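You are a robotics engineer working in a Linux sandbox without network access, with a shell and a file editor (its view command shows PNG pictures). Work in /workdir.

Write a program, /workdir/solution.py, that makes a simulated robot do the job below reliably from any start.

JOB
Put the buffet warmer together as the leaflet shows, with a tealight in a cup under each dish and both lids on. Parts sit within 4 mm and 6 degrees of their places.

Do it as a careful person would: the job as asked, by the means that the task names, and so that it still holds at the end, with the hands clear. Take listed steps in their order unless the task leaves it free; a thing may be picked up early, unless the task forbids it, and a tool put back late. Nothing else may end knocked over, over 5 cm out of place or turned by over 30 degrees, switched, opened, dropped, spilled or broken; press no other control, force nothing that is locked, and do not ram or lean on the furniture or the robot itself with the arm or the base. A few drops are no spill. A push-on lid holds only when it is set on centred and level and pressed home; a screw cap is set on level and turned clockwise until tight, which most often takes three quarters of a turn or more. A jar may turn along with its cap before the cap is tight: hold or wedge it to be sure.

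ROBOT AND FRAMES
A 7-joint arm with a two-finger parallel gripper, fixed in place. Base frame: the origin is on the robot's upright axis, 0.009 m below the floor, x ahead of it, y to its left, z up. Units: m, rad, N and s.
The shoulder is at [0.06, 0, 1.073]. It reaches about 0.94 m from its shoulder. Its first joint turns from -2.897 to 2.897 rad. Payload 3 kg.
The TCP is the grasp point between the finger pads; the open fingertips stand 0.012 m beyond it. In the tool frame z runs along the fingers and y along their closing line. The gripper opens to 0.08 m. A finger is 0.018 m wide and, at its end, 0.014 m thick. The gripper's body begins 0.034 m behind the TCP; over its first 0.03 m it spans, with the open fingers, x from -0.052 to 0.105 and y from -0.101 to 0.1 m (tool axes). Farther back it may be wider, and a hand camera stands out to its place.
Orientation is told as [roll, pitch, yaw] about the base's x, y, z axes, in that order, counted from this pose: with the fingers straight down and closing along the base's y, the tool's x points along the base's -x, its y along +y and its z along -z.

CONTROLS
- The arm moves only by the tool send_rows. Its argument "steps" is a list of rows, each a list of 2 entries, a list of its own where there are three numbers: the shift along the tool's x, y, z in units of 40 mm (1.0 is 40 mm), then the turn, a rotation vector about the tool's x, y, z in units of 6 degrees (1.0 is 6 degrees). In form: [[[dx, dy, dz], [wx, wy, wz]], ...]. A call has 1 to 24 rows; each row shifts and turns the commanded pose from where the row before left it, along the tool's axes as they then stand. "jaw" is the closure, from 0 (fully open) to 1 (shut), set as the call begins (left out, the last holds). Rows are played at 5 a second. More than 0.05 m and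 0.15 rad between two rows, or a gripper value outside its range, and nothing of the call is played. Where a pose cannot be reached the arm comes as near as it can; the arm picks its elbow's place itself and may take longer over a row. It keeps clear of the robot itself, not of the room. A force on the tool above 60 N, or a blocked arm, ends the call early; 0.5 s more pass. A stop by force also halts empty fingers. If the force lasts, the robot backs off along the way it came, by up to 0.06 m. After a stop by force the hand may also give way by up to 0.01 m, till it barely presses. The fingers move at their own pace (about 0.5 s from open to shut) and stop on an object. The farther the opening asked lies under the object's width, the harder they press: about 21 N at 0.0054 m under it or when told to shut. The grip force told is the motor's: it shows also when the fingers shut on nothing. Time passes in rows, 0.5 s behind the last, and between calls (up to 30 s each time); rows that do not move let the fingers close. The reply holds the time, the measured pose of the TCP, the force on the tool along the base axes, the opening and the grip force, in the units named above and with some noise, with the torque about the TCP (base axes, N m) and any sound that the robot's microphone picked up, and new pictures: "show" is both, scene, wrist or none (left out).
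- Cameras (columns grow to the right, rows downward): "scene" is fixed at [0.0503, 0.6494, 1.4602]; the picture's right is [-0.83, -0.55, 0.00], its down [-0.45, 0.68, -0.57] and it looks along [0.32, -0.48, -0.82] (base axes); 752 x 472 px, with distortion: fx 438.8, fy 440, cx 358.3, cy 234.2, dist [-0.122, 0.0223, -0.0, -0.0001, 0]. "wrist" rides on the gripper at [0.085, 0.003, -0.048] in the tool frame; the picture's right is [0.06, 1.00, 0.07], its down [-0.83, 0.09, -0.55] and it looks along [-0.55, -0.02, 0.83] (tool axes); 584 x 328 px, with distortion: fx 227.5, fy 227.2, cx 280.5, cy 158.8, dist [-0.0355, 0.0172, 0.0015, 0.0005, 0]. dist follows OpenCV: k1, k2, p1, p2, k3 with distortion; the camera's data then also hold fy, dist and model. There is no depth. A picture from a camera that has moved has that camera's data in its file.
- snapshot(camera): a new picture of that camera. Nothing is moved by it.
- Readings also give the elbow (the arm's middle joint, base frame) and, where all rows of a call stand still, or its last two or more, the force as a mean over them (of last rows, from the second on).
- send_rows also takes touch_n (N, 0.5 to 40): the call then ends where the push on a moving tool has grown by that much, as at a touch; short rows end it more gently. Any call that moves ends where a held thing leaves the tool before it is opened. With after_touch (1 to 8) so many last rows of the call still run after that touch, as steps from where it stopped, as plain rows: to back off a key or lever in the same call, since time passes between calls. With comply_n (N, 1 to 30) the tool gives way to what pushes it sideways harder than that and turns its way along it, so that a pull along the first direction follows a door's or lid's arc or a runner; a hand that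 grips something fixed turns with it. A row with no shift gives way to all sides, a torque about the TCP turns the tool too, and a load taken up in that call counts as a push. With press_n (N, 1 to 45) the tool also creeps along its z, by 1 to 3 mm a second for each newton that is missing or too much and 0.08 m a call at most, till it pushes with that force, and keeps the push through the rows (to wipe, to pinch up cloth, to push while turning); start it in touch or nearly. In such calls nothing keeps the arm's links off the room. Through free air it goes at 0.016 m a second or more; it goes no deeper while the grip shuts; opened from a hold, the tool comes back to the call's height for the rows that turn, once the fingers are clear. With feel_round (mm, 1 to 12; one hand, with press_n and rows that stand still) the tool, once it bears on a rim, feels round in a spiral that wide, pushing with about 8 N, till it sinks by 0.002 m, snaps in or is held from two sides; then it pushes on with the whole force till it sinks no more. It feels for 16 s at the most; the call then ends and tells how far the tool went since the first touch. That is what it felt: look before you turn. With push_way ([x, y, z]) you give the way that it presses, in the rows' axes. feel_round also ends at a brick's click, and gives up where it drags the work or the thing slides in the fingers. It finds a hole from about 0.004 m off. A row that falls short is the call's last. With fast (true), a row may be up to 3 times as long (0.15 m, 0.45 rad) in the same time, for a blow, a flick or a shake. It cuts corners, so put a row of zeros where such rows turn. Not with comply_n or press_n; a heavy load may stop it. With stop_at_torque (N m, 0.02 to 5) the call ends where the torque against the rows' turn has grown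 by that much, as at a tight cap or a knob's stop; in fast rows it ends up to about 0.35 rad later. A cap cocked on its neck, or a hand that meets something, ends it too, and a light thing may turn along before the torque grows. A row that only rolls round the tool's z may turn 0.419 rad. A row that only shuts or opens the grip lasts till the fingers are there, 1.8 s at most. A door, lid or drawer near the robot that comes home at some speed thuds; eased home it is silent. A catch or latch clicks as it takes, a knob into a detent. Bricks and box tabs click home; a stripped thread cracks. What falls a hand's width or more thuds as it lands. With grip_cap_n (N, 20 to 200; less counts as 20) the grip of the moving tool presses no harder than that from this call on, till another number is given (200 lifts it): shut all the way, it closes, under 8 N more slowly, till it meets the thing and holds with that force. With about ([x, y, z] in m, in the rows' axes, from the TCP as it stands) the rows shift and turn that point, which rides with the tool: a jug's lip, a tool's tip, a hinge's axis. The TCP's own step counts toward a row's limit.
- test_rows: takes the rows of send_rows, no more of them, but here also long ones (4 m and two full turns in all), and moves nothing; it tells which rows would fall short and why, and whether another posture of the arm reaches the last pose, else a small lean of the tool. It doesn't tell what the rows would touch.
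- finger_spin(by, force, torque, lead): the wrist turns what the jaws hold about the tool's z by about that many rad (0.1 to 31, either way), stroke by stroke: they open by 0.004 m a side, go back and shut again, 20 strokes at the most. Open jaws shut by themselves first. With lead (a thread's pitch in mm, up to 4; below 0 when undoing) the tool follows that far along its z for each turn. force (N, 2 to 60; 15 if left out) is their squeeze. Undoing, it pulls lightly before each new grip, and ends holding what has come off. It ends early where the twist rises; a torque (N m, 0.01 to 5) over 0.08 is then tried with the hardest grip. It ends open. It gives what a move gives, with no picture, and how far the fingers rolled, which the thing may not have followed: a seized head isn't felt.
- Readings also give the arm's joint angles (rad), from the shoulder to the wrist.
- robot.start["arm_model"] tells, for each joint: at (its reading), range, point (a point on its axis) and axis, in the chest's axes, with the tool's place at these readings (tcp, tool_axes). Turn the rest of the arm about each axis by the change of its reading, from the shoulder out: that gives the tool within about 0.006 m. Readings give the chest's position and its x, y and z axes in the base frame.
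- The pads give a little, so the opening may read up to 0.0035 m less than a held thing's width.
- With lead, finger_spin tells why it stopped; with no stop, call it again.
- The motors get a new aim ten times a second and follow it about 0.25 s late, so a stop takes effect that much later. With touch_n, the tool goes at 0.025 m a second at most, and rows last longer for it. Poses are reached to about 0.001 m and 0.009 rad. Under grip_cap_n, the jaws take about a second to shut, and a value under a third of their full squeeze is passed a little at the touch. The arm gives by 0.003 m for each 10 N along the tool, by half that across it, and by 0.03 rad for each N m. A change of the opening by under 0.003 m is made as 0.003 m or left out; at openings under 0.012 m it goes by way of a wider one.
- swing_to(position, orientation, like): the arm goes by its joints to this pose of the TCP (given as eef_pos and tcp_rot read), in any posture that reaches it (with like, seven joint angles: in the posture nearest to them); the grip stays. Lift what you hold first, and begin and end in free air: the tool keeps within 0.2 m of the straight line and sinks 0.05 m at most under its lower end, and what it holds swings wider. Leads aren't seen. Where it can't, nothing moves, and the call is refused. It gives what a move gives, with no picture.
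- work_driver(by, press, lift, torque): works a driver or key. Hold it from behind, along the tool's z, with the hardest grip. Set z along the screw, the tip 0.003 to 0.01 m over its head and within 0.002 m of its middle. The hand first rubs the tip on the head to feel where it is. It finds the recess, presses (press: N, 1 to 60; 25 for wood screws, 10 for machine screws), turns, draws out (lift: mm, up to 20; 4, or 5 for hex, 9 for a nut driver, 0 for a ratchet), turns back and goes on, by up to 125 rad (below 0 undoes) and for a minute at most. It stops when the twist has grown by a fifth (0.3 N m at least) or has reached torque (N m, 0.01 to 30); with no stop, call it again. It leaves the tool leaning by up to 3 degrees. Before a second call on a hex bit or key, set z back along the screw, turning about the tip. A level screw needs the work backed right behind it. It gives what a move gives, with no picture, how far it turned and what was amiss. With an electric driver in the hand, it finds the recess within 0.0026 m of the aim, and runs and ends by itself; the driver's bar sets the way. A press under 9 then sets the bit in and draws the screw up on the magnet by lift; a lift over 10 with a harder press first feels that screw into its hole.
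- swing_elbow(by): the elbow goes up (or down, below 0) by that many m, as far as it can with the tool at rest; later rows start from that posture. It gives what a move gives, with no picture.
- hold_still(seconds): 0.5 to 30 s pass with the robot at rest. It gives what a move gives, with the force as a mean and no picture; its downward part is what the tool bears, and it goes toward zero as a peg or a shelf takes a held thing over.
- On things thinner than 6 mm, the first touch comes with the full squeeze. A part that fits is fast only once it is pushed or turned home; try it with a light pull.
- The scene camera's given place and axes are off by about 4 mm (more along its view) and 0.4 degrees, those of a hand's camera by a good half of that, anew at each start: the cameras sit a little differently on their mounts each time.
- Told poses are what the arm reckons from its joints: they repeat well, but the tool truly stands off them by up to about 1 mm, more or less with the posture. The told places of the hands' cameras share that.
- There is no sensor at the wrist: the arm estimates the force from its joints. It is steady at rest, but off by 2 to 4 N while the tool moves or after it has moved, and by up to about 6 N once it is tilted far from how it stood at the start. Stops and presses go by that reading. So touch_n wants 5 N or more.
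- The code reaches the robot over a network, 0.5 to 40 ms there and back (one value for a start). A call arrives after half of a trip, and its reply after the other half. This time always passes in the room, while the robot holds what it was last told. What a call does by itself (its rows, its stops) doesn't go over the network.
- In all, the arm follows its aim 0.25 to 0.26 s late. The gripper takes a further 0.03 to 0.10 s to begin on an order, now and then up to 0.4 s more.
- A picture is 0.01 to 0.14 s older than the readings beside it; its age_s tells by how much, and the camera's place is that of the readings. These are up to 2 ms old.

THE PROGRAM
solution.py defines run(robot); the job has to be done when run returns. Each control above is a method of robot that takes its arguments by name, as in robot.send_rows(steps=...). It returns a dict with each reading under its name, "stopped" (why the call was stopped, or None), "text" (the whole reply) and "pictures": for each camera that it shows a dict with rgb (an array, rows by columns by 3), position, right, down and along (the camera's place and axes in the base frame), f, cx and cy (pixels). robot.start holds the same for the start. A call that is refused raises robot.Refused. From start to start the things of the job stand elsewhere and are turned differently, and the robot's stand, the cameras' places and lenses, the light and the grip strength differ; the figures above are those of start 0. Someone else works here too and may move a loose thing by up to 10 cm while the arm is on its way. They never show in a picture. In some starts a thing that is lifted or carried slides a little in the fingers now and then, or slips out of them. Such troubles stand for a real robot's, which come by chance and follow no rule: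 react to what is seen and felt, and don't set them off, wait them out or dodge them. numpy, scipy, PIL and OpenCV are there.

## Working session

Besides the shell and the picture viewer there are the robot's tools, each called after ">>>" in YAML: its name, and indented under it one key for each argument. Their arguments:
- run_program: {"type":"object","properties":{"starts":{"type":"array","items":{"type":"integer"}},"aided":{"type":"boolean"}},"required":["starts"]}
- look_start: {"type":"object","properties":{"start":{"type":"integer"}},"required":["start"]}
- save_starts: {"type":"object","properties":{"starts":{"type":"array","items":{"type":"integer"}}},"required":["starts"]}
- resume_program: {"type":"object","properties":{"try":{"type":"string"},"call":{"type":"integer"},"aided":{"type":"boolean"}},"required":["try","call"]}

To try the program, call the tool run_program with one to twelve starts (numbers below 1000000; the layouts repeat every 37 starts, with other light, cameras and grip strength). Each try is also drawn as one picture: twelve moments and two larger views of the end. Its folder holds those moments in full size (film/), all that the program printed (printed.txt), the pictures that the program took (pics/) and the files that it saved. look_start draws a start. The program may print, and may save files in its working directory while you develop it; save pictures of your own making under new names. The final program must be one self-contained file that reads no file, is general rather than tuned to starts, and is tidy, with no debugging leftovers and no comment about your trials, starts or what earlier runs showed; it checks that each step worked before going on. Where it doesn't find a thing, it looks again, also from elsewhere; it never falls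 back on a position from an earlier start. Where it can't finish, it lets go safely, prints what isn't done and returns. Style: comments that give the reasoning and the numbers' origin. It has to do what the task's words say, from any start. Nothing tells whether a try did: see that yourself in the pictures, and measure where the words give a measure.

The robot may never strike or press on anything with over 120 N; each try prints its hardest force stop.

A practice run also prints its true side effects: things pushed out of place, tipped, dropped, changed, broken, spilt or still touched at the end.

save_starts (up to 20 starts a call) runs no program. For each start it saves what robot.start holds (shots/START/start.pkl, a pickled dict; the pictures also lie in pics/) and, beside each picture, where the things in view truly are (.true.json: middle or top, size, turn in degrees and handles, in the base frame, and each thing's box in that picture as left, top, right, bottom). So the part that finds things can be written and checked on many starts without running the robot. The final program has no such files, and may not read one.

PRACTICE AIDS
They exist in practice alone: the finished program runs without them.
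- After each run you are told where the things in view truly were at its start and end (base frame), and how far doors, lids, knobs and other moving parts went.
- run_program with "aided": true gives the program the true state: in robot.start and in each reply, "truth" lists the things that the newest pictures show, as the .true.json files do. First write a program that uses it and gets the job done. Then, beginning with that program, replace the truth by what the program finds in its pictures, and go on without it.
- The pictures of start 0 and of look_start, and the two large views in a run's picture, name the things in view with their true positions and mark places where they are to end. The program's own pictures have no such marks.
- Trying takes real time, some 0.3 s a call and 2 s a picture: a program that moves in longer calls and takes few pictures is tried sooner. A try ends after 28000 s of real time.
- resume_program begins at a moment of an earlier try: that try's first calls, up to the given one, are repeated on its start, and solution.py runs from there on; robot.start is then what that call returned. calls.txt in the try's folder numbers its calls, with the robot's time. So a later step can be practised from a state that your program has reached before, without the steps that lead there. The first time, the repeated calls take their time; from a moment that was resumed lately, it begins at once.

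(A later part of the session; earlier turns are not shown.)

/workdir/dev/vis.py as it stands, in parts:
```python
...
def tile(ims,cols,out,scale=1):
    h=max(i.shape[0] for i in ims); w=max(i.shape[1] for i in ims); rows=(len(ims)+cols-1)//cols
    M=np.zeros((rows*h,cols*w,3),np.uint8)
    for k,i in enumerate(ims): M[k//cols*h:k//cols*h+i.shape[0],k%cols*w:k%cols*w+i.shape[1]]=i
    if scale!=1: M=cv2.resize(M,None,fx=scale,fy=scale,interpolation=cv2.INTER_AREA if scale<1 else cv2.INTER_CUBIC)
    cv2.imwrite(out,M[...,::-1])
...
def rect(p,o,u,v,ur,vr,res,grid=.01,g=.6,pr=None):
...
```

View /workdir/view/a.png

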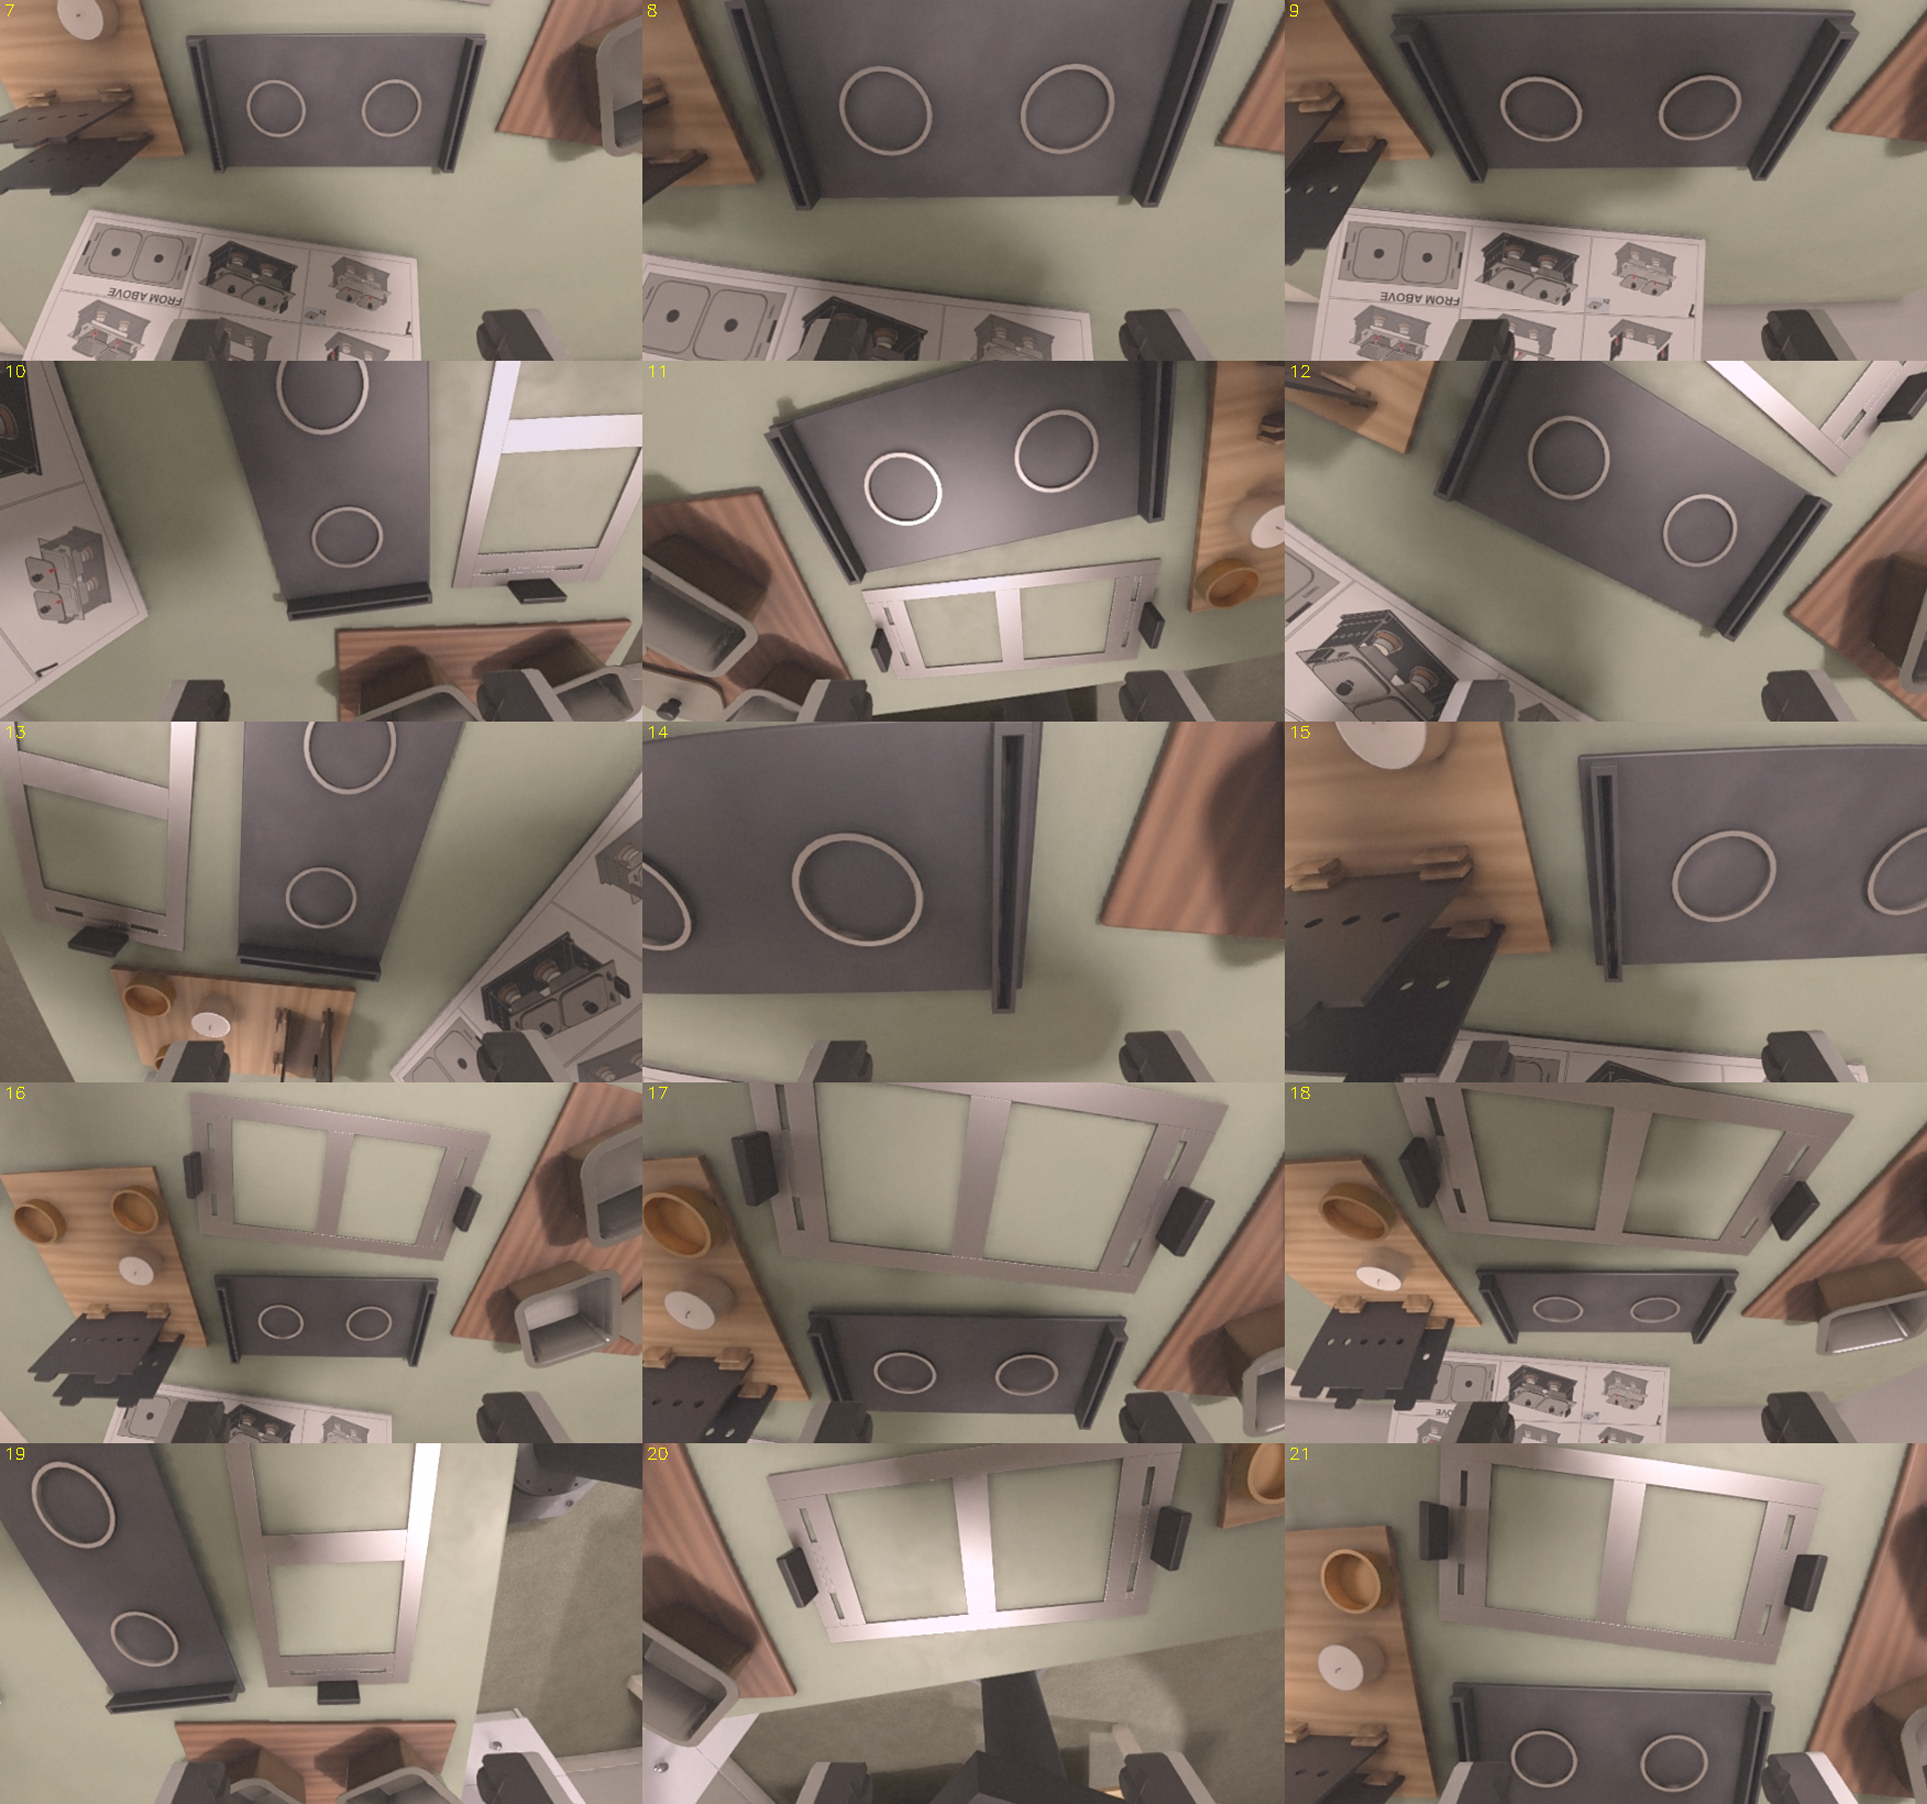

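View /workdir/view/b.png

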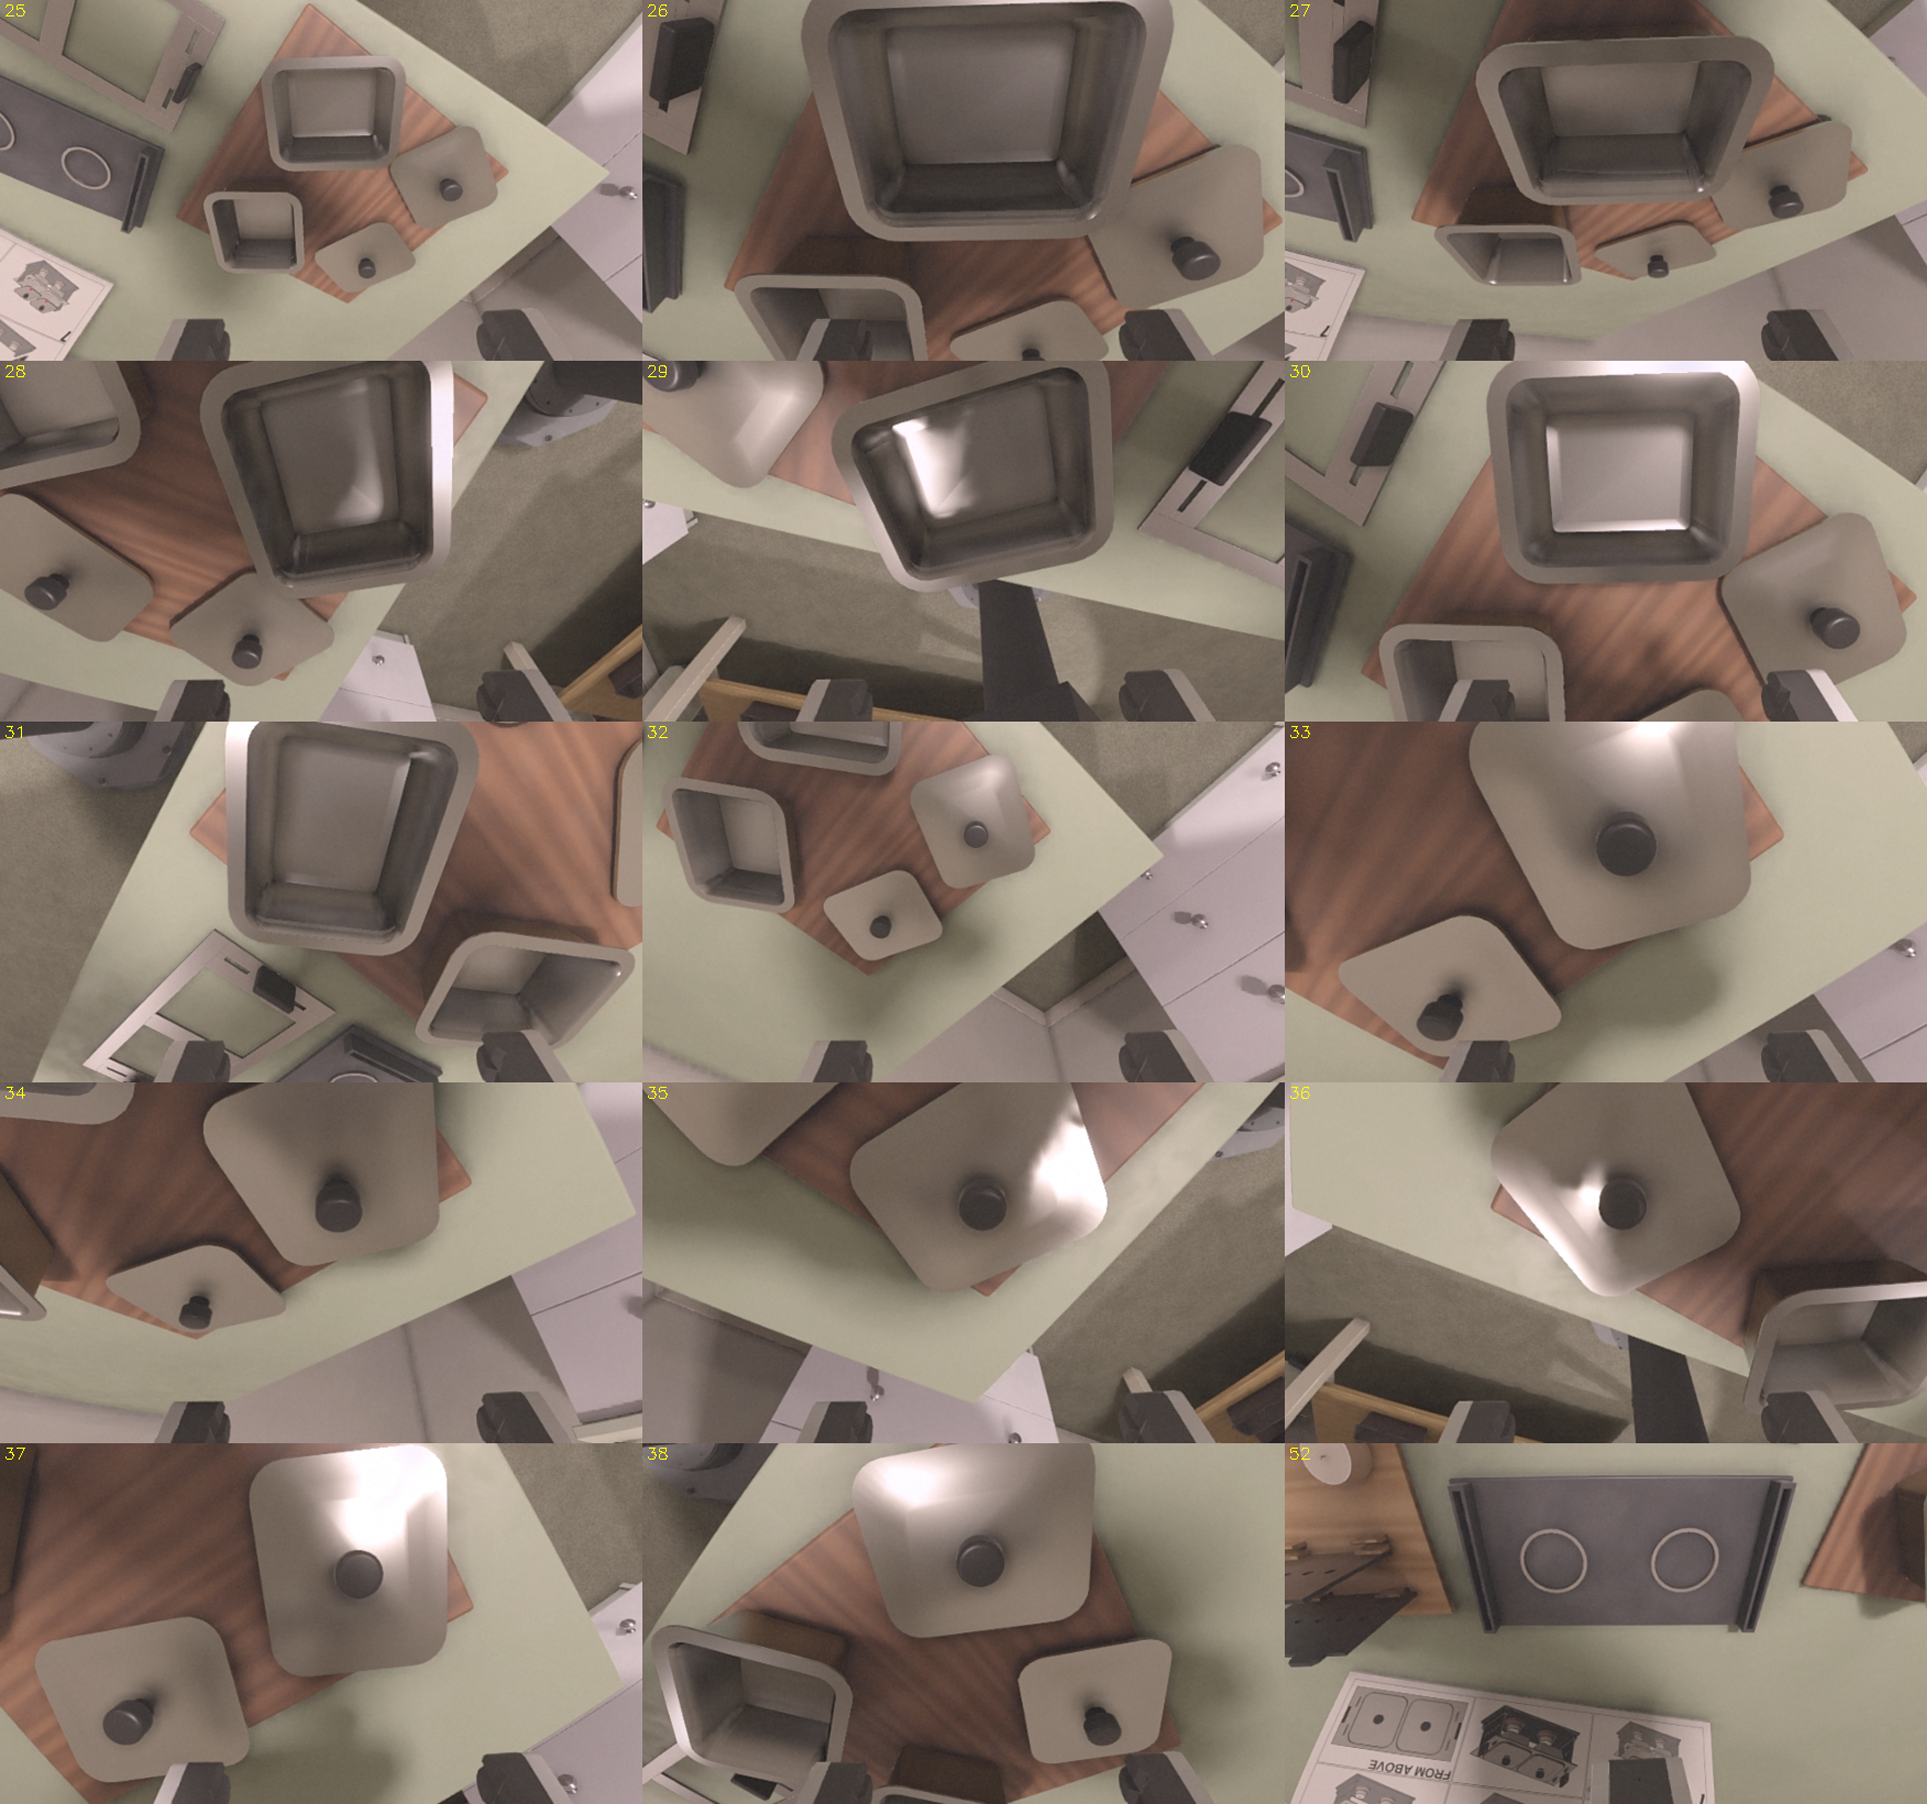

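View /workdir/view/c.png

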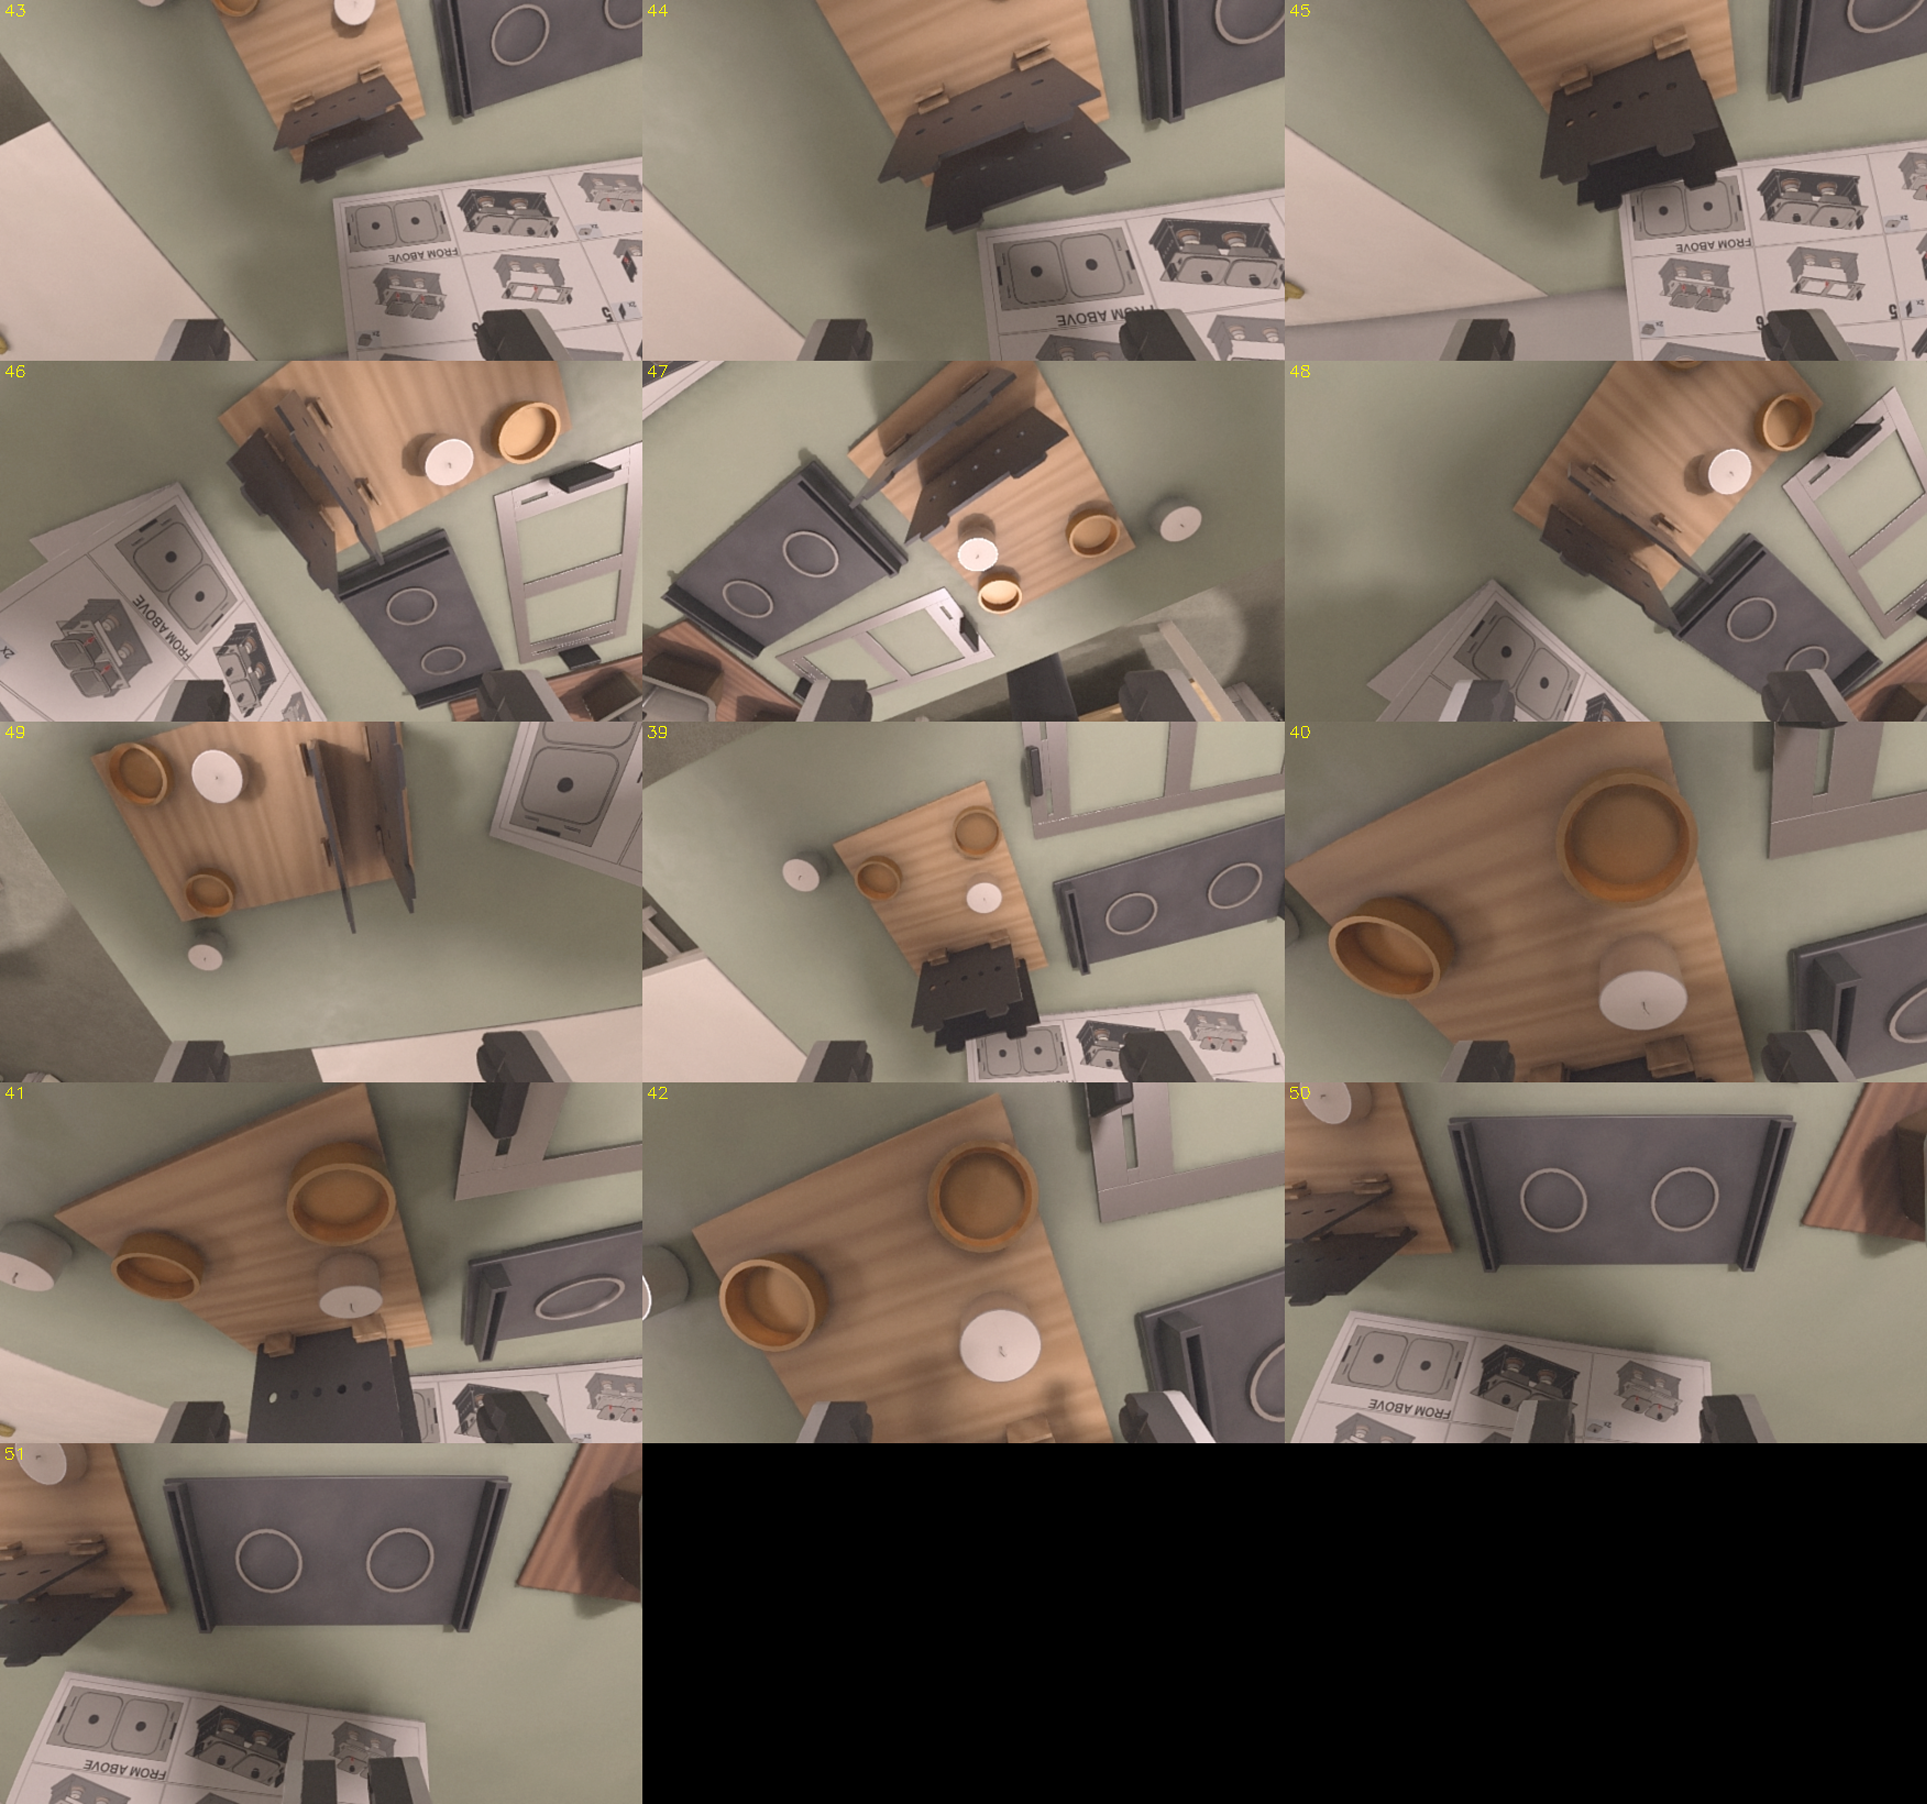

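```bash
cd /workdir/dev; python3 - <<'E'
from vis import *
L=pickle.load(open('../runs/005_start9/log.pkl','rb'))
W=lambda i:L[i][1]['pictures']['wrist']
s=.968
def ax(y): y=np.radians(y); return np.array([np.cos(y),np.sin(y),0])*s,np.array([-np.sin(y),np.cos(y),0])*s
ims=[rect(W(7),np.array([.567,.477,.737+.026]),*ax(-49),(-.15,.15),(-.08,.08),.00032),
rect(W(7),np.array([.567,.477,.737+.008]),*ax(-49),(-.15,.15),(-.08,.08),.00032),
rect(W(21),np.array([.435,.37,.739]),*ax(124),(-.15,.15),(-.08,.08),.00032),
np.hstack([rect(W(30),np.array([.236,.55,.793]),*ax(71),(-.07,.07),(-.08,.08),.00032),rect(W(37),np.array([.145,.682,.751]),*ax(-171),(-.07,.07),(-.08,.08),.00032)]),
np.hstack([rect(W(45),np.array([.724,.281,.745]),ax(133)[0],np.array([0,0,-s]),(-.07,.07),(-.14,.02),.00032,g=.45),rect(W(42),np.array([.577,.235,.760]),*ax(0),(-.035,.035),(-.04,.04),.00016)]),
np.hstack([rect(W(34),np.array([.145,.682,.745]),ax(173)[0],np.array([0,0,-s]),(-.035,.035),(-.06,.02),.00016,g=.45),rect(W(14),np.array([.567,.477,.737+.026]),*ax(-49),(-.16,-.09),(-.07,.01),.00016,g=.45)])]
tile(ims,2,'../view/a.png')
E
```

```text
(no output)
```

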